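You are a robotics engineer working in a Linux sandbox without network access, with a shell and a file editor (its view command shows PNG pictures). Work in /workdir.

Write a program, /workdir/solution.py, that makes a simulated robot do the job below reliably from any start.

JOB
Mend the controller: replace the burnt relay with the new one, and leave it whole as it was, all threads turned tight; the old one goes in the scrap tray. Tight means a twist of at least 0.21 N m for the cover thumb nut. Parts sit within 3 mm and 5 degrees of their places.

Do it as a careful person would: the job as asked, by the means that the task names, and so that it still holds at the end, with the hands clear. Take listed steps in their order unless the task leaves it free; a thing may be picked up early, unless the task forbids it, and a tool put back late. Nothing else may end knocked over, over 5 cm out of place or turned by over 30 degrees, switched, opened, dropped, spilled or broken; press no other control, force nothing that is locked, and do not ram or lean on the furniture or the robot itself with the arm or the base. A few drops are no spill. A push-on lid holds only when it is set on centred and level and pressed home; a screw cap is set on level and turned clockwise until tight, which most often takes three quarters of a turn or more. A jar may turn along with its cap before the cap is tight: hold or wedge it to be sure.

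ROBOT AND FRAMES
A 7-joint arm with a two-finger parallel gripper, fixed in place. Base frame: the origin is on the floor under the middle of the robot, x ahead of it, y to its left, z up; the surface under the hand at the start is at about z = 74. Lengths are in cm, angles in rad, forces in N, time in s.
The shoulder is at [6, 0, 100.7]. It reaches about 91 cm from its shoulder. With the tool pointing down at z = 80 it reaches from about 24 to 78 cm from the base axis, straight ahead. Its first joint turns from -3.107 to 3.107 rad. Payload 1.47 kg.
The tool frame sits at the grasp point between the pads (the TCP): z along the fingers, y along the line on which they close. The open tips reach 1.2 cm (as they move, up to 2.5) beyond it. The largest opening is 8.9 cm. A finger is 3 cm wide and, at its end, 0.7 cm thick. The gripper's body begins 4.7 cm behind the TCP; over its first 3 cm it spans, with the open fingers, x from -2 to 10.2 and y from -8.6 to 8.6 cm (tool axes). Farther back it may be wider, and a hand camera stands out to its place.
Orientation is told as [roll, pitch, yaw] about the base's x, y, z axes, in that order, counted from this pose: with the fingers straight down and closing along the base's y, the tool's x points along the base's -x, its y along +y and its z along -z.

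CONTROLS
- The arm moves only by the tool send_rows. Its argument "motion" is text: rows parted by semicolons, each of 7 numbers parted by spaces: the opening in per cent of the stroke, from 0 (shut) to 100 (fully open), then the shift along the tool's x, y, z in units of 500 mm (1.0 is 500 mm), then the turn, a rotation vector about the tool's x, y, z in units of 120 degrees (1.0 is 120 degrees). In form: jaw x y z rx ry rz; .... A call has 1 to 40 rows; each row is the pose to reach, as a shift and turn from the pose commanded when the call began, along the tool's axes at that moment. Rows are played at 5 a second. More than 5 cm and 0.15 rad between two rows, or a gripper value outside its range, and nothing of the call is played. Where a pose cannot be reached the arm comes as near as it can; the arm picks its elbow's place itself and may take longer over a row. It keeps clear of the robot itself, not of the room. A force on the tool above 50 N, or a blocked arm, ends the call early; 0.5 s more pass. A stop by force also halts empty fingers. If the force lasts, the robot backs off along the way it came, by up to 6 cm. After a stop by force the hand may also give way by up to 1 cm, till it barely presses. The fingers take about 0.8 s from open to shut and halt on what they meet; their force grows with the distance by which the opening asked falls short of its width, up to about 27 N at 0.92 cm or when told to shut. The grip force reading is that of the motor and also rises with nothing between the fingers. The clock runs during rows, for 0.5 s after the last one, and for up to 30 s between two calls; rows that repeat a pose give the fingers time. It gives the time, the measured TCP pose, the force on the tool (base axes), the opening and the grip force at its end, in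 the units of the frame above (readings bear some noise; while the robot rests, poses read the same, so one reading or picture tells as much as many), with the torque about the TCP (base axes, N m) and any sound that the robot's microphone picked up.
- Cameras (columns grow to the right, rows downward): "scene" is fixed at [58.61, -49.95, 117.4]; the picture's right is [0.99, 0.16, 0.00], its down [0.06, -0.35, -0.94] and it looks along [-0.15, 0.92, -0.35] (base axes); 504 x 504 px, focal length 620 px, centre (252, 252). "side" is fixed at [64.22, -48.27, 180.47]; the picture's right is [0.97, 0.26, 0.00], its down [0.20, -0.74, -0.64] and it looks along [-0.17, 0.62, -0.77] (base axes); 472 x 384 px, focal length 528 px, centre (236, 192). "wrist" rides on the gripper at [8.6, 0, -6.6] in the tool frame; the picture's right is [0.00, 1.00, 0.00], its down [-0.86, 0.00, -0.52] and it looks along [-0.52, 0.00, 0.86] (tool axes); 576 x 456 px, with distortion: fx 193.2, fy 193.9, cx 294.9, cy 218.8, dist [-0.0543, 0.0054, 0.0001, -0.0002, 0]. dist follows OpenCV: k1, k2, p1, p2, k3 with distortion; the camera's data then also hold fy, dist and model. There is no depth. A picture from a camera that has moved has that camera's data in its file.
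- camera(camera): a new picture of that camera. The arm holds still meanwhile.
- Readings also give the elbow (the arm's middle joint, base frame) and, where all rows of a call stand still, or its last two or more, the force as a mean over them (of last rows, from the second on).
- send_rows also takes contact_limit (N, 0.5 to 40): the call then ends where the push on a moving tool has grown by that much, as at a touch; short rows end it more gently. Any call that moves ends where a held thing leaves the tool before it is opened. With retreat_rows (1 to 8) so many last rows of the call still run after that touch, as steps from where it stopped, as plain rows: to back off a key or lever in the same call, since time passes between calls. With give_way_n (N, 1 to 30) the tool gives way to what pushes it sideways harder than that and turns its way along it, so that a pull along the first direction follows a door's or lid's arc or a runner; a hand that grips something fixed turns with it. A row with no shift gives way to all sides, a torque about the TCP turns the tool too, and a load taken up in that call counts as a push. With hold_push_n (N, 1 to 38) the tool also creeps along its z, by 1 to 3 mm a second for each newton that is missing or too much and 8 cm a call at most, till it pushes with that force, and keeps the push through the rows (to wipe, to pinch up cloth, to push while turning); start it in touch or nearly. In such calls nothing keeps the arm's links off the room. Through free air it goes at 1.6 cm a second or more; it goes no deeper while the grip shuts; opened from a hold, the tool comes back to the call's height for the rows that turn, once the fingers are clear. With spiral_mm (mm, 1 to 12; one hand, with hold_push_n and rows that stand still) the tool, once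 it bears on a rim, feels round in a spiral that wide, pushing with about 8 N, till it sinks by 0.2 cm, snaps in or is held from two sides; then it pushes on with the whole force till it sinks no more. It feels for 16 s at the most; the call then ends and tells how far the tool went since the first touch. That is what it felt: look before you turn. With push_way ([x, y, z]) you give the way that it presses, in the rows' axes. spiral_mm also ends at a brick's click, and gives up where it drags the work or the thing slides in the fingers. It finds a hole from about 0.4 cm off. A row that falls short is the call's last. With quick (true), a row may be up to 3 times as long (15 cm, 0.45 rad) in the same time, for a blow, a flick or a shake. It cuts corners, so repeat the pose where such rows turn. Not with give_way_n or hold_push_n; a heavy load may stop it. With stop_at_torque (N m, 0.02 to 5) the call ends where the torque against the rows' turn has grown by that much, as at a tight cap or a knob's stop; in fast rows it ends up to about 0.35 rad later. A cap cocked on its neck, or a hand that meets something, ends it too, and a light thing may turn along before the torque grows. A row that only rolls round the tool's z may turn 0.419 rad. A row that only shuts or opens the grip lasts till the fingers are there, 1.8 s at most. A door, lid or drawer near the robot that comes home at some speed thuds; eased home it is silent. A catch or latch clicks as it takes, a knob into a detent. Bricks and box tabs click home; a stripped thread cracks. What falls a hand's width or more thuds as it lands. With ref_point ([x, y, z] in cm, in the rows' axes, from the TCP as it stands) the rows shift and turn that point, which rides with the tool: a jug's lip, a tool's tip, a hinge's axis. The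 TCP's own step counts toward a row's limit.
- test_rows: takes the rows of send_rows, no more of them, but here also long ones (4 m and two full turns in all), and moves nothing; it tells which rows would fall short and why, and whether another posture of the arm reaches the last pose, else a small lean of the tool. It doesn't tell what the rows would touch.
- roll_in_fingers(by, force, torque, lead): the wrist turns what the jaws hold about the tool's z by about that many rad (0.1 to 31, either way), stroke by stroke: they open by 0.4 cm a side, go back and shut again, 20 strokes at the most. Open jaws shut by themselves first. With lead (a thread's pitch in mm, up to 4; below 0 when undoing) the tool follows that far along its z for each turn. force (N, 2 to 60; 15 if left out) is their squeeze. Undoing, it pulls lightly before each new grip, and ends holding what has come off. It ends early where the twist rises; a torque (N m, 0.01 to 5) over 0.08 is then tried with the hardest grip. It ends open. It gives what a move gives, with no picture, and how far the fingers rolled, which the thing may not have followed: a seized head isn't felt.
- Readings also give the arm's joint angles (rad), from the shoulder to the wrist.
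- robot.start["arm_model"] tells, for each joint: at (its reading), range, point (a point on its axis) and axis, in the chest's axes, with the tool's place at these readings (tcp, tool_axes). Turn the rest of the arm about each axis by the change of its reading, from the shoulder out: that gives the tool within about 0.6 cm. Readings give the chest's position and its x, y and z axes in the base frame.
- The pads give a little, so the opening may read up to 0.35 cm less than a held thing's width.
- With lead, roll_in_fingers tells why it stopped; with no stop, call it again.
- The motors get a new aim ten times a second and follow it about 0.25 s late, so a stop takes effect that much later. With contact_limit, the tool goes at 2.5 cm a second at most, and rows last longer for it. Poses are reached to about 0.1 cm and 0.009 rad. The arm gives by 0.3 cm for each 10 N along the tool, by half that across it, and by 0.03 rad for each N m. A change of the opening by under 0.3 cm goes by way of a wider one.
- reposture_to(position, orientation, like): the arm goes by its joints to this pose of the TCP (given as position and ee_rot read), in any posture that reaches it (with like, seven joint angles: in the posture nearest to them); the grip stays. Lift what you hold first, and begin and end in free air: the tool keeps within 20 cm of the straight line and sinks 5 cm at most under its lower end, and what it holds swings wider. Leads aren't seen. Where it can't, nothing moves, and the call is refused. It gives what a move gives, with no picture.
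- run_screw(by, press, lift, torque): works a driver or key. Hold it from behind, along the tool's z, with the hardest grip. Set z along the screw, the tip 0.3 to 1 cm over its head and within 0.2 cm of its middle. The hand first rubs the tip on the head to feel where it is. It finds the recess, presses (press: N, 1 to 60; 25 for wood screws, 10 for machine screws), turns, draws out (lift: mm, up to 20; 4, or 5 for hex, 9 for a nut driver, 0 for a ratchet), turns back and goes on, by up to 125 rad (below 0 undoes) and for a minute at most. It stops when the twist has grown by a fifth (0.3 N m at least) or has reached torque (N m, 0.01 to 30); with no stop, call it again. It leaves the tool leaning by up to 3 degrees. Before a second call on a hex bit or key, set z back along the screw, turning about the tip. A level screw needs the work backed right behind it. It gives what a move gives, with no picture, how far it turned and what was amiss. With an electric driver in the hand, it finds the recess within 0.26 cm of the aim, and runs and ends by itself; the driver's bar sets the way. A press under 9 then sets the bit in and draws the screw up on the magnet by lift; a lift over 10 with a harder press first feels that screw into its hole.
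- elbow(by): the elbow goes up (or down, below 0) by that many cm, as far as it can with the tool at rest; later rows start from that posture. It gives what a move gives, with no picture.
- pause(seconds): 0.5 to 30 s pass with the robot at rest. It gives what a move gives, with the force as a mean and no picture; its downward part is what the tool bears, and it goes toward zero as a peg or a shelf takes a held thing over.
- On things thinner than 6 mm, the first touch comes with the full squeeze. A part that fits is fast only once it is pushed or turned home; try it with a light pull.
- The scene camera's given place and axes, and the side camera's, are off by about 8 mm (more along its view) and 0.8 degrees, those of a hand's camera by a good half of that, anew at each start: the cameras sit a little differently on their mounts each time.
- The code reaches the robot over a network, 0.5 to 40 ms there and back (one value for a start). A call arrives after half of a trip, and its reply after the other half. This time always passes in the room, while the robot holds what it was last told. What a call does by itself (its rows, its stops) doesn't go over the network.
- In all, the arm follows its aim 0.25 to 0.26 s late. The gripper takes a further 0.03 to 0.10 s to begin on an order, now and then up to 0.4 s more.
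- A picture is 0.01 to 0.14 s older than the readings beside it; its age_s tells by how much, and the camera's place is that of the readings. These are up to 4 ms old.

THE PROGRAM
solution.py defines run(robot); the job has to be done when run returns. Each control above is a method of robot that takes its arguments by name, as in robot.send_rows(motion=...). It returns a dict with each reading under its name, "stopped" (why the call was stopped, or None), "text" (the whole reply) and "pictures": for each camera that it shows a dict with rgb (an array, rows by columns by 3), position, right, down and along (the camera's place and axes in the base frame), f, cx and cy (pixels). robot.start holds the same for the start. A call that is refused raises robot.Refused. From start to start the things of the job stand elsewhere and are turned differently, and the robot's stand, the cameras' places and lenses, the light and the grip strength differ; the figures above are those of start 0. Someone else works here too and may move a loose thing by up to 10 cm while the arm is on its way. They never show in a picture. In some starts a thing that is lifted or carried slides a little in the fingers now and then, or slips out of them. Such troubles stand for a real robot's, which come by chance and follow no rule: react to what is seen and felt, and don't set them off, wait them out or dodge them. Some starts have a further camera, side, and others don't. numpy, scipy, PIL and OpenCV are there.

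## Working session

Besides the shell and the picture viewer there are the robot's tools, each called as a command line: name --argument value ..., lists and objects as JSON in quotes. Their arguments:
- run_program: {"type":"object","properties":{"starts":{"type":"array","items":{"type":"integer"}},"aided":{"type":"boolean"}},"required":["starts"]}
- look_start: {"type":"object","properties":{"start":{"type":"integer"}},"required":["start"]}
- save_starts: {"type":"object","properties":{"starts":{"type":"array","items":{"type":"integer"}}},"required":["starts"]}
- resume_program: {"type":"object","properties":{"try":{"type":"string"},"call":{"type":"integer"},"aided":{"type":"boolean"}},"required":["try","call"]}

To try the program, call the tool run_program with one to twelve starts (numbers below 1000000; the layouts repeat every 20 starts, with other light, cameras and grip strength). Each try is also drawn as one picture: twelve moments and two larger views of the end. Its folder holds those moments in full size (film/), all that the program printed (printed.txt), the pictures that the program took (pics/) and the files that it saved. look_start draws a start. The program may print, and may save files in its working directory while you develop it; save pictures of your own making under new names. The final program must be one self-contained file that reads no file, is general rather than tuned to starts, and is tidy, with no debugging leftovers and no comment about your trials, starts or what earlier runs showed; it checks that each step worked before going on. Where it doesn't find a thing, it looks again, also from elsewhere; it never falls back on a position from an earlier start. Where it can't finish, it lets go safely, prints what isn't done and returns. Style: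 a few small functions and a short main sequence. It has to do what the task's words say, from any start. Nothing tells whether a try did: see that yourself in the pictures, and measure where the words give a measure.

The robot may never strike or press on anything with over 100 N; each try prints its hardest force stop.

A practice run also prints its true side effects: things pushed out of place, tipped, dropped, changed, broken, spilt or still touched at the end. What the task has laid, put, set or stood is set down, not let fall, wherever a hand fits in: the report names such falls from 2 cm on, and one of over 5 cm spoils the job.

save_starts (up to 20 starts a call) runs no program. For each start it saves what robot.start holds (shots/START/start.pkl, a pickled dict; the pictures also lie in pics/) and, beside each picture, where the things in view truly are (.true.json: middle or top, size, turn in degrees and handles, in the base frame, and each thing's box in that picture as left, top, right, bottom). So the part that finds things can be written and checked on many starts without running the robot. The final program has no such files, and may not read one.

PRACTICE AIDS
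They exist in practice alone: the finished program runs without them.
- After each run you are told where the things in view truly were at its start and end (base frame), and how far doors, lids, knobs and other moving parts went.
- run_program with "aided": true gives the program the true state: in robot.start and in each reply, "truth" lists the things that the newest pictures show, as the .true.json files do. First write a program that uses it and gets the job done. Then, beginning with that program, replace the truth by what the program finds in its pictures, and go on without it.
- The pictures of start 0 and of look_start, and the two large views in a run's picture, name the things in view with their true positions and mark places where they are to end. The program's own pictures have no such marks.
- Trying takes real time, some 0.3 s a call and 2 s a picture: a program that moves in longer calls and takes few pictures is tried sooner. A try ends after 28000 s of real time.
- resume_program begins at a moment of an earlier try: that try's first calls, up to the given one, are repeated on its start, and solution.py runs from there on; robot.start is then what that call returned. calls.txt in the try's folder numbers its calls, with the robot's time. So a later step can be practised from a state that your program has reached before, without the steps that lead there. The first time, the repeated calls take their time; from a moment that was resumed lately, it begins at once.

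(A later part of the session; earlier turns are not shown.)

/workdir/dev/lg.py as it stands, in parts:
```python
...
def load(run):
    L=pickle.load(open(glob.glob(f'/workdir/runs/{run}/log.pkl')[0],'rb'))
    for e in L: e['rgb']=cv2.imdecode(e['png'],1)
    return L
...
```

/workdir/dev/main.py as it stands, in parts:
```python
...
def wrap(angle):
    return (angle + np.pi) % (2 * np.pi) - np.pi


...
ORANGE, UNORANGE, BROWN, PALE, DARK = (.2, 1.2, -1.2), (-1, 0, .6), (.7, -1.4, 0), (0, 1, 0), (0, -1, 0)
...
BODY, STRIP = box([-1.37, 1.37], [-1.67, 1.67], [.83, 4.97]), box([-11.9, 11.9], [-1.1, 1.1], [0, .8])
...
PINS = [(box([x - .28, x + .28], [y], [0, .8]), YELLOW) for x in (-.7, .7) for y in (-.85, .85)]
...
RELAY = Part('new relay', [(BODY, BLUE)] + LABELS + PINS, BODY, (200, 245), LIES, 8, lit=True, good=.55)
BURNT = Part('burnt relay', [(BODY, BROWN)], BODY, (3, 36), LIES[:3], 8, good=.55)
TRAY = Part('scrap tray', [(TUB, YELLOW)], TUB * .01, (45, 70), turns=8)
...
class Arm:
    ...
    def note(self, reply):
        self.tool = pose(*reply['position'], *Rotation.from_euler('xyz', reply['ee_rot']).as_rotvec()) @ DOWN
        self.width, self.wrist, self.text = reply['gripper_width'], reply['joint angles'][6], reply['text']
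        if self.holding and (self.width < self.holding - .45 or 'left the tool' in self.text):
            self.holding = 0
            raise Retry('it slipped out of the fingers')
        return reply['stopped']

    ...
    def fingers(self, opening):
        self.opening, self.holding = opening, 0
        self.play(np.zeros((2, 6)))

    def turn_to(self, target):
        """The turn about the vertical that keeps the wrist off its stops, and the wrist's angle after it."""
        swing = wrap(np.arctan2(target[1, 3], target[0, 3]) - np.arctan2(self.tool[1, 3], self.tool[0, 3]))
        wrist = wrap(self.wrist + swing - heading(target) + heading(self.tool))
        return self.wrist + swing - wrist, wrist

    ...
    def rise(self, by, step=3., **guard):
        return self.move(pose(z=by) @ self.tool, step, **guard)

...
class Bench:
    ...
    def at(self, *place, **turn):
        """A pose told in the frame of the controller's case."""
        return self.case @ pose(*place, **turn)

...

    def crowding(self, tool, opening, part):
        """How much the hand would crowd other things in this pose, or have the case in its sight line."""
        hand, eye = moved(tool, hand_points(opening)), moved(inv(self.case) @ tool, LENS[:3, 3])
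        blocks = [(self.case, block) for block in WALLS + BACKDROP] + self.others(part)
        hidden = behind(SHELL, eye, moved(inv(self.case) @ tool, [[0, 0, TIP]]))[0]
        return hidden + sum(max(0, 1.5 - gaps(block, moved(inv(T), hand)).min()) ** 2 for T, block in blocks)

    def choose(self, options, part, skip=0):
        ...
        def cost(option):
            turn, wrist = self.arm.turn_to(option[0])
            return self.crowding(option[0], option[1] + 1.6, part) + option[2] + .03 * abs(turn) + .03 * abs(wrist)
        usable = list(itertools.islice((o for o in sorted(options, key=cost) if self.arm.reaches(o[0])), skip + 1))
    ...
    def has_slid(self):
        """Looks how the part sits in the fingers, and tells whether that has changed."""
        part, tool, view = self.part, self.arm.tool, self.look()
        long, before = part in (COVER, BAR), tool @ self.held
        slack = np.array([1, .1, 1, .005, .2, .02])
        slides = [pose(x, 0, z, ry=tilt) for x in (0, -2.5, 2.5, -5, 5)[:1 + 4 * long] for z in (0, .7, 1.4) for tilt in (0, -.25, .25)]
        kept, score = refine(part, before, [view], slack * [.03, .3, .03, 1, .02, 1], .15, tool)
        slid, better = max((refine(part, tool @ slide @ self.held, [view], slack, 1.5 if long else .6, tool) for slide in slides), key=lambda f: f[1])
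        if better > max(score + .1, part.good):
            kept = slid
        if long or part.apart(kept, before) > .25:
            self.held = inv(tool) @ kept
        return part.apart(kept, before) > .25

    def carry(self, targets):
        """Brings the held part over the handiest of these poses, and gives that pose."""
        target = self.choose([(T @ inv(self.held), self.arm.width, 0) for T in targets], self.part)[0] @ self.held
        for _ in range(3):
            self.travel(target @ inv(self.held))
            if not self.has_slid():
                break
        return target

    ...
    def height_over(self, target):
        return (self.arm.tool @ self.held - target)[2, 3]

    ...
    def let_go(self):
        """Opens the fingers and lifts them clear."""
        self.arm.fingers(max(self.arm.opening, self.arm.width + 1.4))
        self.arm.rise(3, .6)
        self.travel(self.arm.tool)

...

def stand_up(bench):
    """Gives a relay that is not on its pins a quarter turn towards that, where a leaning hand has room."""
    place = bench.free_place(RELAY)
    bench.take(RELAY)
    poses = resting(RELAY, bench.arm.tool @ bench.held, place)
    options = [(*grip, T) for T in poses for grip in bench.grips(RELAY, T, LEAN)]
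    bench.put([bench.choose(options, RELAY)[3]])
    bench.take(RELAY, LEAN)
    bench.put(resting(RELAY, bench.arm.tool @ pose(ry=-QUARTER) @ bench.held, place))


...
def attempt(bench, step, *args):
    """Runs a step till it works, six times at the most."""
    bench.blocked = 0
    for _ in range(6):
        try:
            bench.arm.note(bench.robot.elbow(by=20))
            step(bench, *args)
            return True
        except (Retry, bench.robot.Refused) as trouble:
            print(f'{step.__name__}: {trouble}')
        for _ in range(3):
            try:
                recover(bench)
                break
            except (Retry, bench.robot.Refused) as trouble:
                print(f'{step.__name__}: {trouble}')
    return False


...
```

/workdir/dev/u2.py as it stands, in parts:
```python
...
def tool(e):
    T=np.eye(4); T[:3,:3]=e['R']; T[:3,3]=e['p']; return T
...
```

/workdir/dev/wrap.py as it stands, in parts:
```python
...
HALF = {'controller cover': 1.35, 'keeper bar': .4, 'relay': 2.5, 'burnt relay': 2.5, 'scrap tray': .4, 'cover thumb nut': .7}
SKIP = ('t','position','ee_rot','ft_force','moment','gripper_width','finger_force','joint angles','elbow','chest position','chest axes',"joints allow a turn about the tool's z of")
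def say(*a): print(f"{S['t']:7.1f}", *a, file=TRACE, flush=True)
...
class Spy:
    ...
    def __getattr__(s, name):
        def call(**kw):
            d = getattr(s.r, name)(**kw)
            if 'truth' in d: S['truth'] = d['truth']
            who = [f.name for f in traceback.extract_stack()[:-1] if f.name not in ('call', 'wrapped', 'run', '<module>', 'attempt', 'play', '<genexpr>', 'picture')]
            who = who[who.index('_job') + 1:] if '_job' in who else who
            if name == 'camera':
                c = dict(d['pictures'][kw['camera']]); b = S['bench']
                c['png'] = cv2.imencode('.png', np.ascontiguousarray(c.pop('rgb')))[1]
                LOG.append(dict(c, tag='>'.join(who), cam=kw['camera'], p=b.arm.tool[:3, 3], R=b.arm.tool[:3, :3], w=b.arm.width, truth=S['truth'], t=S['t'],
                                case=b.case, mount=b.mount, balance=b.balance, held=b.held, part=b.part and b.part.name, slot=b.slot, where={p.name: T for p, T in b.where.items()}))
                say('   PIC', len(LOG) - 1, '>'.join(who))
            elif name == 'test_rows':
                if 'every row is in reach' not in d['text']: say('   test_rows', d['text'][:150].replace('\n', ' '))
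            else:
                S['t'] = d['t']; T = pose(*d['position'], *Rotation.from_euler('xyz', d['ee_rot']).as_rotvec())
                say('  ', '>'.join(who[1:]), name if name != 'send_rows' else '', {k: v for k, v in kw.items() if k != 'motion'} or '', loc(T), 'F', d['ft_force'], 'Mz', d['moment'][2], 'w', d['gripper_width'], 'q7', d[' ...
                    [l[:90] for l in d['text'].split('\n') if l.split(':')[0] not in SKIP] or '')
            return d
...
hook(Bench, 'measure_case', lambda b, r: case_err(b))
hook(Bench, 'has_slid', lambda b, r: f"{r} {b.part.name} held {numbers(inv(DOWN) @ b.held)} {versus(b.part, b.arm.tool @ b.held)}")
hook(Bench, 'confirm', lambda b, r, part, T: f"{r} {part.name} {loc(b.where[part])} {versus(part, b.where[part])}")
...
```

View /workdir/runs/012_start18/film.png

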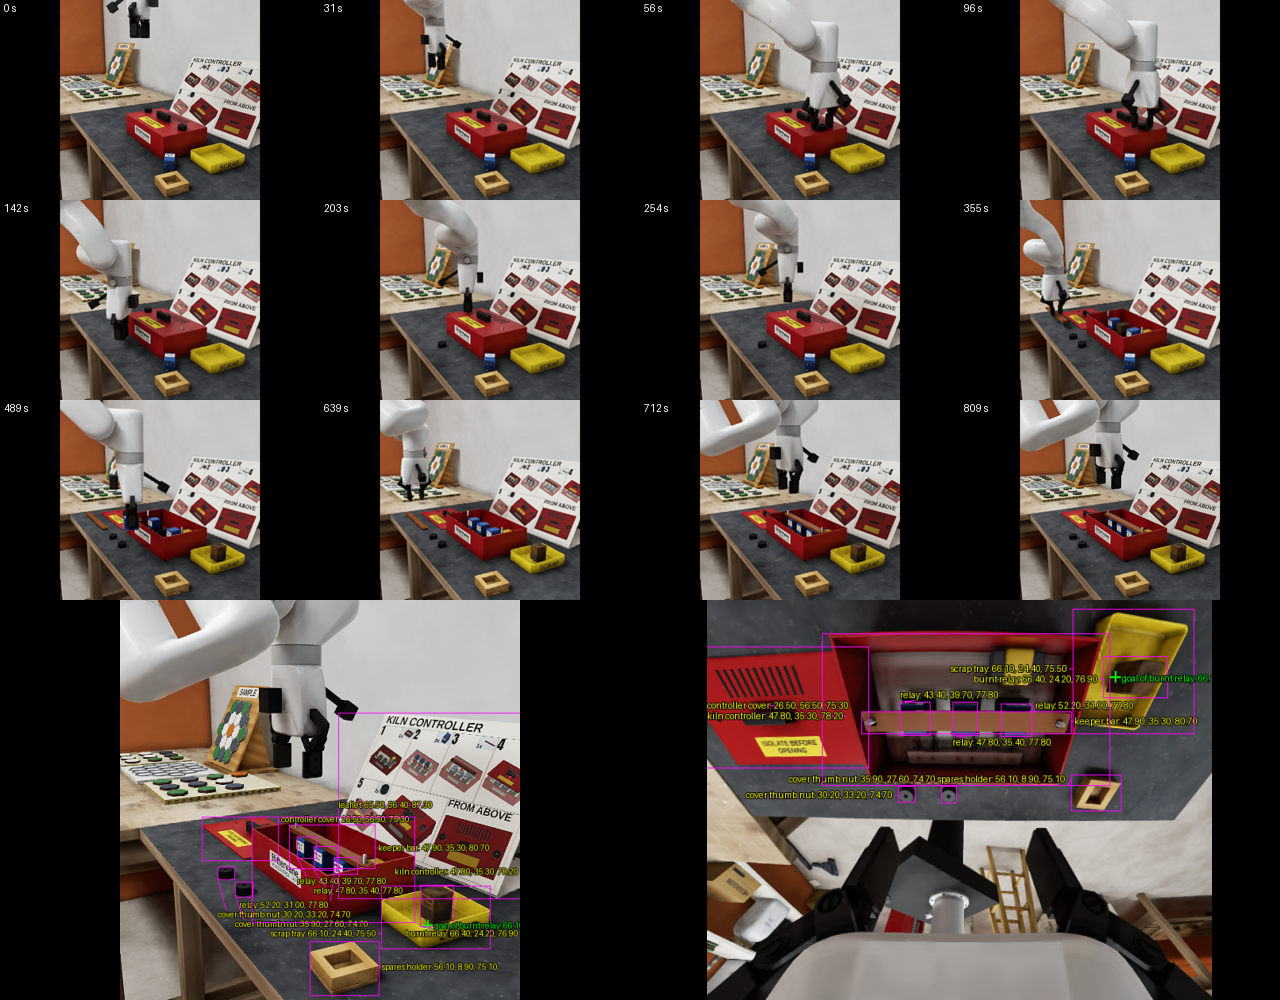

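```bash
cd /workdir/runs; grep " elbow " 012_start18/trace.txt | cut -c1-260 | head -14; tail -3 012_start18/calls.txt | cut -c1-300; awk '$1>504 && $1<640' 012_start18/trace.txt | grep -v PIC | cut -c1-170 | grep -v "settle\|^ *[0-9.]* \*"; python3 -c "
import pickle;s=pickle.load(open('/workdir/shots/0/start.pkl','rb'));print(s['arm_model']); print(s.keys())"
```

```text
    0.9     elbow {'by': 20} [39.95 35.41 35.64  0.    0.    0.  ] F [0.4, -0.6, -0.6] Mz -0.04 w 8.88 q7 -2.335 ['out of reach, approached as far as the arm can: row 1']
   27.2     elbow {'by': 20} [ 1.85 -0.03 15.89 -0.7  -0.    3.05] F [-0.2, 0.2, 0.3] Mz -0.02 w 8.88 q7 1.911 ['out of reach, approached as far as the arm can: row 1']
   40.2     elbow {'by': 20} [25.76 -5.38 23.95 -0.    0.   -1.57] F [0.2, 0.0, 0.7] Mz 0.02 w 8.88 q7 -0.595 ['out of reach, approached as far as the arm can: row 1']
  154.8     elbow {'by': 20} [ -2.88 -13.99  13.84  -0.     0.01   0.78] F [-0.5, -0.2, 1.1] Mz 0.0 w 4.15 q7 -2.464 ['out of reach, approached as far as the arm can: row 1']
  272.1     elbow {'by': 20} [-10.89 -13.93  13.71   0.    -0.     0.79] F [0.0, -0.2, 0.1] Mz -0.02 w 4.13 q7 -2.307 ['out of reach, approached as far as the arm can: row 1']
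  313.1     elbow {'by': 20} [-30.04  -0.1   12.09   0.    -0.01   3.14] F [0.5, -0.2, 0.3] Mz 0.01 w 2.99 q7 2.032 ['out of reach, approached as far as the arm can: row 1']
  369.4     elbow {'by': 20} [-30.47 -13.55  12.09  -0.     0.    -3.14] F [-0.6, -0.2, 0.5] Mz -0.02 w 3.59 q7 2.194 ['out of reach, approached as far as the arm can: row 1']
  447.7     elbow {'by': 20} [20.99  5.18 12.27 -0.01 -0.01  3.09] F [0.3, -0.6, 0.3] Mz -0.02 w 5.0 q7 1.253 ['out of reach, approached as far as the arm can: row 1']
  618.3     elbow {'by': 20} [-0.14 -0.03 13.79 -0.   -0.01  3.14] F [-0.1, -1.2, 0.2] Mz 0.05 w 0.0 q7 -1.346 ['out of reach, approached as far as the arm can: row 1']
  670.4     elbow {'by': 20} [ 1.63  0.07 12.05 -0.01  0.01 -3.14] F [0.1, -0.2, 0.2] Mz 0.01 w 3.59 q7 -1.297 ['out of reach, approached as far as the arm can: row 1']
  692.2     elbow {'by': 20} [-0.04 -5.66 21.02 -0.   -0.   -1.57] F [0.0, -0.2, 0.0] Mz -0.06 w 4.99 q7 -3.021 ['out of reach, approached as far as the arm can: row 1']
  716.0     elbow {'by': 20} [-0.18 -5.67 21.01 -0.   -0.   -1.57] F [-0.3, 0.3, -0.4] Mz 0.01 w 6.39 q7 -3.019 ['out of reach, approached as far as the arm can: row 1']
  739.7     elbow {'by': 20} [-0.06 -5.59 21.07  0.   -0.   -1.57] F [-0.3, 0.7, 0.2] Mz 0.0 w 7.8 q7 -2.96 ['out of reach, approached as far as the arm can: row 1']
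  763.4     elbow {'by': 20} [-0.1  -5.62 21.06  0.    0.   -1.57] F [-0.2, -0.3, -0.4] Mz -0.02 w 8.89 q7 -2.951 ['out of reach, approached as far as the arm can: row 1']
496 806.9 s send_rows
497 808.0 s send_rows
498 809.1 s send_rows
  504.6    stand_up>put>let_go>travel>move   [  6.99 -15.02  12.02  -0.01   0.    -1.9 ] F [-0.9, -0.1, -0.2] Mz 0.02 w 4.21 q7 0.023 ['mean force: [0.23, -0.21, 0.15]']
  506.1    stand_up>take>grasp>find>inspect>travel>move   [ 11.98 -22.07  12.06   0.     0.    -1.9 ] F [0.0, 0.1, -0.1] Mz 0.03 w 5.0 q7 -0.215 ['mean force: [-0.02, -0.
  507.7    stand_up>take>grasp>find>inspect>travel>move   [  6.98 -14.89  12.02   0.     0.    -1.9 ] F [-0.9, 0.3, -0.1] Mz -0.01 w 5.0 q7 0.028 ['mean force: [0.11, 0.4
  511.8    stand_up>take>grasp>travel>move   [  6.48 -16.7   12.38   0.9    0.64  -1.74] F [-0.4, 0.2, 0.6] Mz -0.01 w 4.28 q7 0.038 ['mean force: [-0.42, 0.19, 0.65]']
  517.7    stand_up>take>grasp>move  {'contact_limit': 4} [  6.37 -16.68   3.1    0.91   0.65  -1.74] F [0.2, 0.1, 0.1] Mz 0.0 w 4.28 q7 0.166 ['mean force: [-0.05, -0.15
  519.1    stand_up>take>grasp>fingers   [  6.35 -16.68   3.11   0.91   0.65  -1.74] F [0.2, -0.1, 0.2] Mz 0.03 w 2.79 q7 0.166 ['mean force: [-0.07, 0.25, 0.2]']
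  521.2    stand_up>take>lift>rise>move  {'contact_limit': 30} [  6.32 -16.65   5.54   0.91   0.64  -1.74] F [0.3, 0.6, -0.1] Mz 0.02 w 2.79 q7 0.145 ['mean force: [-0.24
  523.2    stand_up>put>carry>travel>rise>move   [  6.3  -16.7   14.38   0.91   0.65  -1.74] F [0.1, 0.1, -1.1] Mz -0.01 w 2.79 q7 -0.01 ['mean force: [-0.2, 0.06, -0.38]
  527.7    stand_up>put>carry>travel>move   [  7.6  -16.03  14.34   0.34  -0.06   2.81] F [-0.1, -0.2, -0.3] Mz 0.02 w 2.79 q7 -1.583 
  529.8    stand_up>put>carry>travel>move   [  8.02 -15.91  14.36   0.71  -0.29   2.27] F [-0.5, 0.0, -0.8] Mz 0.0 w 2.79 q7 -1.293 ['mean force: [0.07, 0.02, -0.64]']
  533.8    stand_up>put>lower>move  {'contact_limit': 4} [  8.06 -16.01   7.48   0.71  -0.3    2.26] F [-0.3, 0.7, -1.1] Mz -0.01 w 2.79 q7 -0.988 ['mean force: [0.12, 0.
  538.2    stand_up>put>lower>rise>move  {'contact_limit': 3.5} [  8.03 -16.04   4.81   0.71  -0.29   2.27] F [0.3, 0.3, 0.9] Mz -0.01 w 2.79 q7 -0.988 ['stopped in row 1
  541.1    stand_up>put>rise>move   [  8.   -16.06   7.73   0.71  -0.29   2.27] F [-0.5, 0.4, -0.8] Mz -0.04 w 2.79 q7 -0.976 ['mean force: [-0.11, -0.13, -0.29]']
  542.9    stand_up>put>carry>travel>rise>move   [  8.02 -16.08  14.28   0.71  -0.29   2.27] F [0.1, 0.5, -1.0] Mz 0.02 w 2.79 q7 -0.909 ['mean force: [-0.02, -0.06, -0.2
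  545.2    stand_up>put>carry>travel>move   [  6.95 -15.67  14.33   0.34  -0.34   1.54] F [-0.6, 0.1, -0.4] Mz -0.03 w 2.79 q7 0.108 ['mean force: [0.24, 0.51, -0.33]']
  546.9    stand_up>put>carry>travel>move   [  6.98 -16.2   14.72   0.46  -0.45   1.51] F [0.9, -0.6, -0.6] Mz 0.0 w 2.79 q7 0.155 ['mean force: [0.06, 0.04, -0.49]']
  548.6    stand_up>put>carry>travel>move   [  7.03 -16.58  14.69   0.48  -0.48   1.51] F [0.5, -0.4, 0.0] Mz 0.02 w 2.79 q7 0.147 ['mean force: [-0.15, -0.02, -0.52]']
  552.7    stand_up>put>lower>move  {'contact_limit': 4} [  6.99 -16.71   7.67   0.48  -0.48   1.51] F [0.5, -0.7, -1.1] Mz -0.02 w 2.79 q7 0.274 ['mean force: [0.34, -0.
  559.3    stand_up>put>lower>rise>move  {'contact_limit': 3.5} [  7.03 -16.67   4.8    0.48  -0.48   1.51] F [-0.4, 0.4, -0.2] Mz 0.0 w 2.79 q7 0.216 ['stopped in row 13
  560.8    stand_up>put>let_go>fingers   [  7.03 -16.67   4.8    0.49  -0.48   1.51] F [0.7, -0.2, 0.2] Mz 0.0 w 4.24 q7 0.216 ['mean force: [0.15, 0.09, -0.09]']
  562.9    stand_up>put>let_go>rise>move   [  6.98 -16.51   7.89   0.48  -0.48   1.51] F [0.7, -1.1, 0.0] Mz 0.0 w 4.24 q7 0.335 ['mean force: [-0.07, -0.35, 0.33]']
  564.4    stand_up>put>let_go>travel>rise>move   [  7.04 -16.66  12.54   0.49  -0.48   1.51] F [-0.1, -0.8, -0.1] Mz 0.04 w 4.24 q7 0.225 ['mean force: [-0.17, -0.09, 0.
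  565.5    stand_up>put>let_go>travel>move   [  6.89 -16.5   12.43   0.49  -0.48   1.51] F [0.1, -0.1, 0.4] Mz 0.01 w 4.24 q7 0.232 ['mean force: [0.17, 0.35, -0.37]']
  569.7    find>inspect>travel>move   [  2.   -21.96  12.36  -0.01   0.     3.14] F [1.2, -0.7, 0.3] Mz -0.02 w 4.99 q7 -0.757 ['mean force: [-0.03, -0.31, 0.2]']
  571.3    find>inspect>travel>move   [  6.97 -15.05  12.11  -0.     0.    -3.14] F [0.6, 0.3, -0.1] Mz -0.01 w 4.99 q7 -0.958 ['mean force: [0.64, -0.05, -0.02]']
  575.1    take>grasp>find>inspect>travel>move   [  2.04 -22.23  12.05  -0.     0.    -3.14] F [0.3, -0.8, -0.3] Mz 0.03 w 4.99 q7 -0.764 ['mean force: [-0.34, 0.15, 0.13
  576.7    take>grasp>find>inspect>travel>move   [  7.07 -15.15  12.09  -0.     0.    -3.14] F [-0.2, -0.1, 0.1] Mz 0.0 w 4.99 q7 -0.962 ['mean force: [0.48, 0.12, 0.57]'
  579.6    take>grasp>travel>move   [  7.01 -15.27  12.07   0.01  -0.    -3.13] F [0.2, 0.6, -0.5] Mz -0.02 w 4.99 q7 -0.963 ['mean force: [0.1, -0.08, -0.15]']
  583.4    take>grasp>move  {'contact_limit': 4} [  6.96 -15.23   5.21  -0.     0.    -3.14] F [0.7, -0.8, -0.1] Mz -0.01 w 4.99 q7 -0.89 ['mean force: [0.03, 0.11, -0.34
  586.0    take>grasp>fingers   [  7.07 -15.29   5.04  -0.     0.    -3.14] F [0.5, 0.3, 1.4] Mz 0.03 w 3.39 q7 -0.89 ['mean force: [-0.07, -0.21, 0.16]']
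  588.1    take>lift>rise>move  {'contact_limit': 30} [  7.11 -15.27   7.53  -0.     0.    -3.14] F [0.5, 0.9, -0.5] Mz -0.04 w 3.39 q7 -0.916 ['mean force: [0.02, -0.06,
  589.9    put>carry>travel>rise>move   [  6.99 -15.26  14.6   -0.     0.    -3.14] F [-0.5, -0.4, -0.4] Mz 0.0 w 3.39 q7 -0.983 ['mean force: [-0.03, 0.12, -0.31]']
  592.2    put>carry>travel>move   [ 0.08 -0.03 14.63 -0.    0.   -3.14] F [0.2, 0.0, -0.7] Mz 0.04 w 3.39 q7 -1.185 ['mean force: [0.13, 0.11, -0.25]']
  595.7    put>lower>move  {'contact_limit': 4} [ 0.14 -0.02  9.12  0.   -0.    3.13] F [-0.7, -0.4, 0.0] Mz 0.02 w 3.39 q7 -1.131 ['mean force: [0.13, 0.15, -0.37]']
  599.4    put>lower>rise>move  {'contact_limit': 3.5} [ 0.09  0.04  7.1  -0.    0.   -3.14] F [-0.9, 0.7, -0.3] Mz -0.04 w 3.39 q7 -1.127 ['stopped in row 10: the force 
  603.5    put  {'hold_push_n': 20, 'spiral_mm': 4} [-0.04  0.06  6.32 -0.01  0.    3.14] F [0.7, -1.0, -0.1] Mz -0.01 w 3.39 q7 -1.117 ['mean force: [-0.57, -1.56, 7.44]
  604.7    put>let_go>fingers   [-0.03  0.05  6.32 -0.01  0.    3.14] F [-0.1, 0.4, 0.7] Mz -0.01 w 4.79 q7 -1.117 ['mean force: [-0.11, -0.04, 0.03]']
  606.8    put>let_go>rise>move   [-0.05  0.07  9.26 -0.01  0.    3.14] F [0.5, 0.1, 0.1] Mz 0.0 w 4.79 q7 -1.136 ['mean force: [0.19, 0.03, -0.05]']
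  608.1    put>let_go>travel>rise>move   [-0.04  0.12 12.14 -0.01  0.    3.14] F [-0.7, 0.1, 0.3] Mz 0.01 w 4.79 q7 -1.162 ['mean force: [-0.04, -0.02, 0.38]']
  609.3    put>let_go>travel>move   [-0.03  0.08 12.02 -0.01  0.    3.14] F [-0.9, 0.3, -0.7] Mz 0.01 w 4.79 q7 -1.161 ['mean force: [0.14, -0.31, 0.06]']
  610.6    fingers   [-0.03  0.08 12.02 -0.01  0.    3.14] F [-0.1, -0.8, 0.5] Mz 0.01 w 0.0 q7 -1.161 ['mean force: [0.0, -0.03, -0.18]']
  611.7    move   [-0.01 -0.08 10.81 -0.01  0.    3.14] F [-0.6, -0.6, 0.9] Mz 0.0 w 0.0 q7 -1.141 ['mean force: [-0.05, 0.1, -0.51]']
  615.7    rise>move  {'contact_limit': 14} [-0.02 -0.03  8.75 -0.   -0.    3.14] F [0.6, -0.8, -0.7] Mz -0.02 w 0.0 q7 -1.127 ['stopped in row 17: the force on the tool 
  617.0    rise>move   [-0.14 -0.05 13.77 -0.   -0.    3.14] F [-0.7, 0.7, -0.6] Mz 0.01 w 0.0 q7 -1.166 ['mean force: [-0.05, 0.05, 0.34]']
  617.0 ===== put_back ['keeper bar', 6.3] ERR [-0.03  0.02  0.  ] yaw 0.10
  618.3     elbow {'by': 20} [-0.14 -0.03 13.79 -0.   -0.01  3.14] F [-0.1, -1.2, 0.2] Mz 0.05 w 0.0 q7 -1.346 ['out of reach, approached as far as the arm can: row 1']
  622.8    measure_case>look_from>travel>move   [ 2.37  0.01 16.51 -0.   -0.    0.41] F [0.2, 0.1, -0.2] Mz 0.0 w 0.0 q7 1.161 
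  624.4    measure_case>look_from>travel>move   [ 2.71  0.11 16.9   0.    0.   -0.  ] F [-0.1, -0.8, -0.5] Mz 0.0 w 0.0 q7 1.585 ['mean force: [0.02, -0.03, -0.72]']
  628.9    measure_case>look_from>travel>move   [ 1.09 -3.28 17.   -0.01  0.01  2.77] F [0.6, -0.7, 0.9] Mz -0.02 w 0.0 q7 -0.864 
  632.7    measure_case>look_from>travel>move   [-0.04 -5.62 17.09 -0.   -0.   -1.57] F [0.4, 1.1, -0.2] Mz 0.01 w 0.0 q7 -2.562 ['mean force: [0.29, -0.14, -0.28]']
  636.1    take>grasp>find>inspect>travel>move   [-35.28 -20.41  12.05   0.     0.    -3.13] F [-1.6, -0.1, -0.3] Mz 0.0 w 5.0 q7 -0.286 ['mean force: [-0.3, 0.43, -0.02]
  637.7    take>grasp>find>inspect>travel>move   [-30.38 -13.75  12.02   0.    -0.    -3.14] F [0.3, -0.7, 0.3] Mz 0.0 w 5.0 q7 -0.483 ['mean force: [0.55, 0.25, 0.33]']
  639.3    take>grasp>travel>move   [-30.55 -13.58  12.05  -0.    -0.    -3.14] F [0.0, -0.5, -0.3] Mz 0.02 w 3.81 q7 -0.487 ['mean force: [0.32, 0.0, -0.06]']
{'at': [1.28282, -0.39863, 0.01641, 2.15548, 0.00593, 1.38509, -1.84446], 'range': [[-3.05433, 3.05433], [-2.02458, 2.05949], [-3.05433, 3.05433], [-0.05236, 3.15905], [-3.05433, 3.05433], [-1.65806, 3.10669], [-3.05433, 3.05433]], 'point': [[6.0, 0.0, 0.0], [6.0, 0.0, 0.0], [2.77, -10.91, 27.0], [4.06, -6.24, 29.04], [13.51, 27.55, 30.32], [13.51, 27.55, 30.32], [15.57, 34.87, 20.62]], 'axis': [[0.0, 0.0, 1.0], [-0.9588, 0.284, 0.0], [-0.1102, -0.3722, 0.9216], [-0.963, 0.2694, -0.0064], [0.2659, 0.9461, -0.185], [-0.9627, 0.2705, -0.0006], [0.0005, -0.0004, -1.0]], 'slides': [False, False, False, False, False, False, False], 'tcp': [15.57, 34.86, 5.64], 'tool_axes': [[-1.0, 0.0002, -0.0005], [0.0002, 1.0, -0.0004], [0.0005, -0.0004, -1.0]]}
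dict_keys(['stopped', 'text', 't', 'position', 'ee_rot', 'ft_force', 'moment', 'gripper_width', 'finger_force', 'joint angles', 'elbow', 'chest position', 'chest axes', 'pictures', 'arm_model'])
```

```bash
cd /workdir/runs; grep "ERR\|!!" 012_start1/trace.txt | grep -v "=====\|measure_case\|find" | cut -c1-150 | tail -32; awk '/===== screw_on/{n++} n==2' 012_start1/trace.txt | grep -v PIC | cut -c1-230 | sed -n '14,200p' | sed 's/mean force[^]]*]//' | grep -v "regrip\|travel"
```

```text
  281.4 * has_slid False cover held [ 0.1   0.03 -2.97 -0.    0.   -0.  ] ERR [ 0.03  0.05 -0.01] yaw -0.1 tilt 0/0 cpu 1.9
  291.6 * has_slid False cover held [ 0.08  0.02 -2.97 -0.01  0.01 -0.  ] ERR [-0.02  0.05 -0.05] yaw -0.0 tilt 0/0 cpu 1.4
  299.2 * confirm True cover [-29.92  -0.01   0.    -0.    -0.     0.  ] ERR [ 0.04 -0.02  0.05] yaw -0.0 tilt 0/0 cpu 0.1
  321.4 * has_slid False keeper bar held [ 1.54  0.01 -2.69 -0.    0.   -0.  ] ERR [ 0.1   0.04 -0.08] yaw -0.1 tilt 0/0 cpu 1.8
  335.6 * has_slid False keeper bar held [ 1.53  0.07 -2.65 -0.    0.   -0.  ] ERR [-0.02  0.05 -0.04] yaw -0.2 tilt 0/0 cpu 1.0
  342.8 * confirm True keeper bar [-32.11 -13.49   0.     0.     0.    -0.  ] ERR [-0.02  0.02  0.  ] yaw -0.1 tilt 0/0 cpu 0.0
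  360.4 * spot scrap tray [25.06  5.91  0.7  -0.   -0.01  3.14] ERR [ 0.05  0.   -0.4 ] yaw -0.0 tilt 0/0 cpu 0.2
  365.6 * spot scrap tray [25.18  5.9  -0.    0.    0.   -0.  ] ERR [ 0.17 -0.01 -0.  ] yaw -0.1 tilt 0/None cpu 0.6
  390.6 * has_slid False burnt relay held [-0.   -0.01 -4.85  0.01  0.    3.14] ERR [ 0.07 -0.01  0.  ] yaw -0.2 tilt 0/0 cpu 0.2
  392.0 * has_slid False burnt relay held [-0.   -0.01 -4.85  0.01  0.    3.14] ERR [0.08 0.01 0.01] yaw -0.2 tilt 0/1 cpu 0.2
  400.6 * has_slid False burnt relay held [-0.   -0.01 -4.85  0.01  0.    3.14] ERR [ 0.02 -0.05  0.02] yaw 0.4 tilt 0/0 cpu 0.2
  409.7 * spot burnt relay [25.16  5.86  0.36  0.01  0.   -0.78] ERR [-0.01  0.04 -0.04] yaw 0.5 tilt 0/0 cpu 3.4
  409.7 * confirm False burnt relay [25.16  5.86  0.36  0.01  0.   -0.78] ERR [-0.01  0.04 -0.04] yaw 0.5 tilt 0/0 cpu 3.6
  416.9 * spot scrap tray [25.15  5.95 -0.    0.    0.    0.  ] ERR [ 0.11  0.   -0.  ] yaw 0.2 tilt 0/None cpu 1.5
  433.4 * spot new relay [35.73 -7.72  0.   -0.   -0.   -2.47] ERR [0.08 0.04 0.  ] yaw 0.7 tilt 0/0 cpu 1.6
  438.2 * spot new relay [35.76 -7.71  0.   -0.   -0.   -2.47] ERR [0.1  0.04 0.  ] yaw 0.5 tilt 0/0 cpu 1.7
  458.7 * has_slid False new relay held [ 0.   -0.   -5.05 -0.    0.   -0.  ] ERR [ 0.01  0.   -0.03] yaw -0.2 tilt 0/0 cpu 0.4
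  468.1 * has_slid False new relay held [ 0.   -0.   -5.05 -0.    0.   -0.  ] ERR [0.09 0.03 0.03] yaw 0.2 tilt 0/0 cpu 0.4
  500.4 * spot keeper bar [-32.03 -13.52   0.     0.     0.     3.14] ERR [0.06 0.03 0.  ] yaw -0.1 tilt 0/0 cpu 0.5
  519.3 * has_slid False keeper bar held [ 1.55  0.05 -2.69  0.01  0.01  3.14] ERR [-0.01  0.04  0.01] yaw -0.1 tilt 0/0 cpu 1.1
  528.0 * has_slid False keeper bar held [ 1.59  0.03 -2.69  0.01  0.01  3.14] ERR [-0.    0.03 -0.05] yaw -0.1 tilt 0/1 cpu 1.6
  534.0 * confirm True keeper bar [-0.06 -0.03  6.3  -0.   -0.    3.14] ERR [-0.01  0.03 -0.  ] yaw -0.1 tilt 0/0 cpu 0.1
  544.9 * spot cover [-29.93   0.01   0.    -0.    -0.    -0.  ] ERR [ 0.03 -0.02  0.05] yaw 0.0 tilt 0/0 cpu 0.4
  560.9 * has_slid False cover held [ 0.04  0.03 -3.03 -0.    0.   -0.  ] ERR [-0.    0.04 -0.06] yaw -0.2 tilt 0/0 cpu 1.5
  567.4 * has_slid False cover held [ 0.03  0.04 -3.01 -0.   -0.   -0.  ] ERR [ 0.02 -0.02 -0.08] yaw 0.0 tilt 0/0 cpu 1.6
  574.5 * confirm True cover [-0.03 -0.08  7.4  -0.    0.    0.  ] ERR [ 0.02 -0.02  0.05] yaw 0.0 tilt 0/0 cpu 0.1
  588.6 * spot right thumb nut [ -3.23 -14.04   0.    -0.     0.    -2.29] ERR [-0.01 -0.06  0.  ] yaw 13.1 tilt 0/0 cpu 0.9
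  607.0 * has_slid False right thumb nut held [ 0.04 -0.   -2.61  0.    0.    2.61] ERR [ 0.03  0.01 -0.02] yaw 13.3 tilt 0/0 cpu 0.2
  701.6 * confirm True right thumb nut [10.84  0.02  7.7   0.    0.   -0.12] ERR [ 0.06 -0.01 -0.  ] yaw -5.7 tilt 0/0 cpu 0.1
  722.3 * spot left thumb nut [-10.9  -13.81   0.    -0.    -0.     0.83] ERR [ 0.03 -0.06  0.  ] yaw 63.9 tilt 0/0 cpu 0.8
  740.8 * has_slid False left thumb nut held [-0.01 -0.   -2.6  -0.   -0.   -0.52] ERR [ 0.02 -0.04 -0.03] yaw 64.4 tilt 0/0 cpu 0.3
  829.9 * confirm True left thumb nut [-10.72   0.06   7.7    0.     0.     0.16] ERR [ 0.06  0.02 -0.  ] yaw 24.5 tilt 0/0 cpu 0.0
  725.5    start_nut>take>grasp>settle   [-10.94 -13.79  13.79  -0.     0.01   1.35] F [1.0, -0.2, -0.5] Mz -0.02 w 4.46 q7 -2.766 ['']
  730.9    start_nut>take>grasp>move  {'contact_limit': 4} [-10.88 -13.9    2.45  -0.    -0.     1.36] F [-0.4, 0.5, -0.3] Mz 0.01 w 4.46 q7 -2.473 ['']
  732.0    start_nut>take>grasp>settle   [-10.99 -13.78   2.58  -0.    -0.     1.36] F [-0.4, 1.0, 0.2] Mz 0.0 w 4.46 q7 -2.473 ['']
  733.2    start_nut>take>grasp>settle   [-10.86 -13.81   2.61   0.     0.     1.35] F [0.4, -0.2, -0.3] Mz 0.0 w 4.46 q7 -2.482 ['']
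  734.6    start_nut>take>grasp>fingers   [-10.85 -13.82   2.6    0.     0.     1.35] F [0.6, 0.0, -0.1] Mz 0.0 w 2.81 q7 -2.482 ['']
  734.6 * grasp left thumb nut held [-0.01 -0.   -2.6  -0.   -0.   -0.52] cpu 1.1
  736.7    start_nut>take>lift>rise>move  {'contact_limit': 30} [-11.   -13.8    5.12   0.     0.     1.35] F [0.0, -0.4, -0.1] Mz 0.03 w 2.81 q7 -2.585 ['']
  740.8 * has_slid False left thumb nut held [-0.01 -0.   -2.6  -0.   -0.   -0.52] ERR [ 0.02 -0.04 -0.03] yaw 64.4 tilt 0/0 cpu 0.3
  742.1    start_nut>roll   [-10.62  -0.09  13.85   0.01   0.     1.3 ] F [0.3, -0.3, -0.1] Mz -0.03 w 2.81 q7 -2.464 
  743.2    start_nut>lower>move  {'contact_limit': 4} [-10.72  -0.    13.79  -0.    -0.     1.29] F [-0.1, 0.2, 0.0] Mz -0.01 w 2.81 q7 -2.452 ['']
  744.3    start_nut>lower>settle   [-10.8    0.03  13.81  -0.    -0.     1.3 ] F [0.4, -0.3, 0.3] Mz -0.02 w 2.81 q7 -2.457 ['']
  747.6    start_nut>lower>rise>move  {'contact_limit': 3.5} [-10.79   0.03  10.88  -0.    -0.     1.3 ] F [-0.9, -0.1, 1.0] Mz 0.0 w 2.81 q7 -2.419 ['stopped in row 14: the force on the tool changed by as much as was asked; the c
  748.8    start_nut>rise>move   [-10.8    0.03  10.88  -0.    -0.     1.3 ] F [-1.8, -3.9, 4.0] Mz 0.01 w 2.81 q7 -2.419 ['']
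  751.7    start_nut>roll  {'stop_at_torque': 0.12} [-10.79   0.05  10.79  -0.     0.     2.67] F [-3.5, -0.2, 2.3] Mz 0.05 w 2.81 q7 2.281 
  752.9    start_nut>comes_off>rise>move  {'contact_limit': 4} [-10.79   0.05  10.79  -0.     0.     2.66] F [-0.3, -0.2, -0.6] Mz -0.03 w 2.81 q7 2.285 ['stopped in row 4: the force on the tool changed by as much as was asked; th
  754.0    start_nut>comes_off>rise>move   [-10.79   0.05  10.79  -0.     0.     2.67] F [-1.9, -1.5, 0.3] Mz -0.03 w 2.81 q7 2.283 ['']
  762.8    roll  {'stop_at_torque': 0.12} [-10.81   0.06  10.77  -0.     0.     2.67] F [-2.7, -1.6, 2.8] Mz 0.02 w 2.76 q7 2.285 
  771.4    roll  {'stop_at_torque': 0.12} [-10.8    0.05  10.65   0.     0.     2.68] F [-1.6, 2.3, -0.1] Mz 0.03 w 2.7 q7 2.274 
  779.5    roll  {'stop_at_torque': 0.12} [-10.8    0.05  10.53   0.     0.01   2.68] F [-2.8, 0.3, 0.1] Mz -0.01 w 2.73 q7 2.274 
  787.7    roll  {'stop_at_torque': 0.12} [-10.76   0.01  10.41   0.     0.     2.7 ] F [-0.9, 2.6, -0.6] Mz 0.03 w 2.74 q7 2.258 
  795.9    roll  {'stop_at_torque': 0.12} [-10.8    0.08  10.43   0.     0.     2.67] F [-1.5, 3.1, -0.7] Mz 0.02 w 2.75 q7 2.274 
  804.2    roll  {'stop_at_torque': 0.12} [-10.88   0.09  10.38   0.    -0.     2.67] F [-1.2, 4.3, 1.0] Mz 0.03 w 2.76 q7 2.279 
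  812.6    roll  {'stop_at_torque': 0.12} [-10.59   0.09  10.2   -0.    -0.    -2.76] F [2.4, -1.7, 0.5] Mz 0.01 w 2.67 q7 1.454 ['stopped in row 12: the torque grew by the amount asked; the commanded pose is now the meas']
  824.3     roll_in_fingers {'by': 6, 'lead': 1, 'torque': 0.3} [-10.63   0.05  10.19   0.    -0.    -3.13] F [1.0, -0.2, -0.2] Mz -0.02 w 4.1 q7 1.81 ['', 'fingers rolled: 0.192', 'strokes: 2', 'st
  825.5    let_go>fingers   [-10.63   0.05  10.19   0.    -0.    -3.13] F [0.6, -0.7, 0.1] Mz 0.03 w 5.49 q7 1.81 ['']
  827.6    let_go>rise>move   [-10.61   0.03  13.17   0.    -0.    -3.13] F [-0.3, 0.4, 0.0] Mz 0.0 w 5.49 q7 1.803 ['']
  829.9 * confirm True left thumb nut [-10.72   0.06   7.7    0.     0.     0.16] ERR [ 0.06  0.02 -0.  ] yaw 24.5 tilt 0/0 cpu 0.0
  831.6    _run_code>rise>move   [-10.61   0.16  23.58   0.    -0.    -3.13] F [0.1, -0.2, -0.1] Mz -0.03 w 5.49 q7 1.787 ['']
```

```bash
cd /workdir/dev; cat > ed.py <<'EOF'
class Ed:
    def __init__(s,f='/workdir/dev/main.py'): s.f=f; s.s=open(f).read()
    def __call__(s,a,b):
        assert s.s.count(a)==1,(s.s.count(a),a)
        s.s=s.s.replace(a,b); open(s.f,'w').write(s.s)
EOF
python3 - <<'EOF'
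from ed import Ed
sub=Ed()
sub("[(BODY, BROWN)], BODY","[(BODY, BROWN)] + PINS, BODY")
sub("        self.width, self.wrist, self.text = reply['gripper_width'], reply['joint angles'][6], reply['text']",
"        self.width, self.joints, self.text = reply['gripper_width'], reply['joint angles'], reply['text']\n        self.wrist = self.joints[6]")
sub("""            turn, wrist = self.arm.turn_to(option[0])
            return self.crowding(option[0], option[1] + 1.6, part) + option[2] + .03 * abs(turn) + .03 * abs(wrist)""",
"""            tool, width, extra = option[:3]
            outwards = max(0, tool[:2, 2] @ tool[:2, 3] / norm(tool[:2, 3]))    # would straighten the wrist
            return self.crowding(tool, width + 1.6, part) + extra + 2 * outwards + .03 * np.abs(self.arm.turn_to(tool)).sum()""")
sub("""        self.arm.fingers(max(self.arm.opening, self.arm.width + 1.4))
""","""        self.arm.fingers(self.arm.opening or self.arm.width + 1.4)
""")
sub("""    def crowding(self""","""    def unwind(self):
        \"\"\"Brings the elbow up, and the arm back to its plain posture if it has twisted itself.\"\"\"
        self.arm.note(self.robot.elbow(by=20))
        if abs(self.arm.joints[2]) + abs(self.arm.joints[4]) > 1.2:
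            self.arm.rise(self.case[2, 3] + 33 - self.arm.tool[2, 3])
            x, y, z = self.at(0, -10, 33)[:3, 3]
            like = [np.arctan2(y, x), 0, 0, 2, 0, 2, 0]
            self.arm.note(self.robot.reposture_to(position=[x, y, z], orientation=[0, 0, wrap(like[0] + np.pi)], like=like))

    def crowding(self""")
sub("            bench.arm.note(bench.robot.elbow(by=20))\n","            bench.unwind()\n")
sub("        stand_up(bench)\n","        stand_up(bench)\n        bench.unwind()\n")
sub("            if not self.has_slid():\n                if push","            if abs(self.height_over(target)) < .3 or not self.has_slid():\n                if push")
sub("        if better > max(score + .1, part.good):","        self.scores = score, better\n        if better > max(score + .15, part.good):")
w=Ed('wrap.py')
w("'q7', d['joint angles'][6],","'q', np.array(d['joint angles'])[[2, 4, 5, 6]],")
w("f\"{r} {b.part.name} held","f\"{r} {np.array(b.scores)} {b.part.name} held")
w("SKIP = ('t',","SKIP = ('mean force','t',")
EOF
cat main.py wrap.py > ../solution.py
```

```text
(no output)
```

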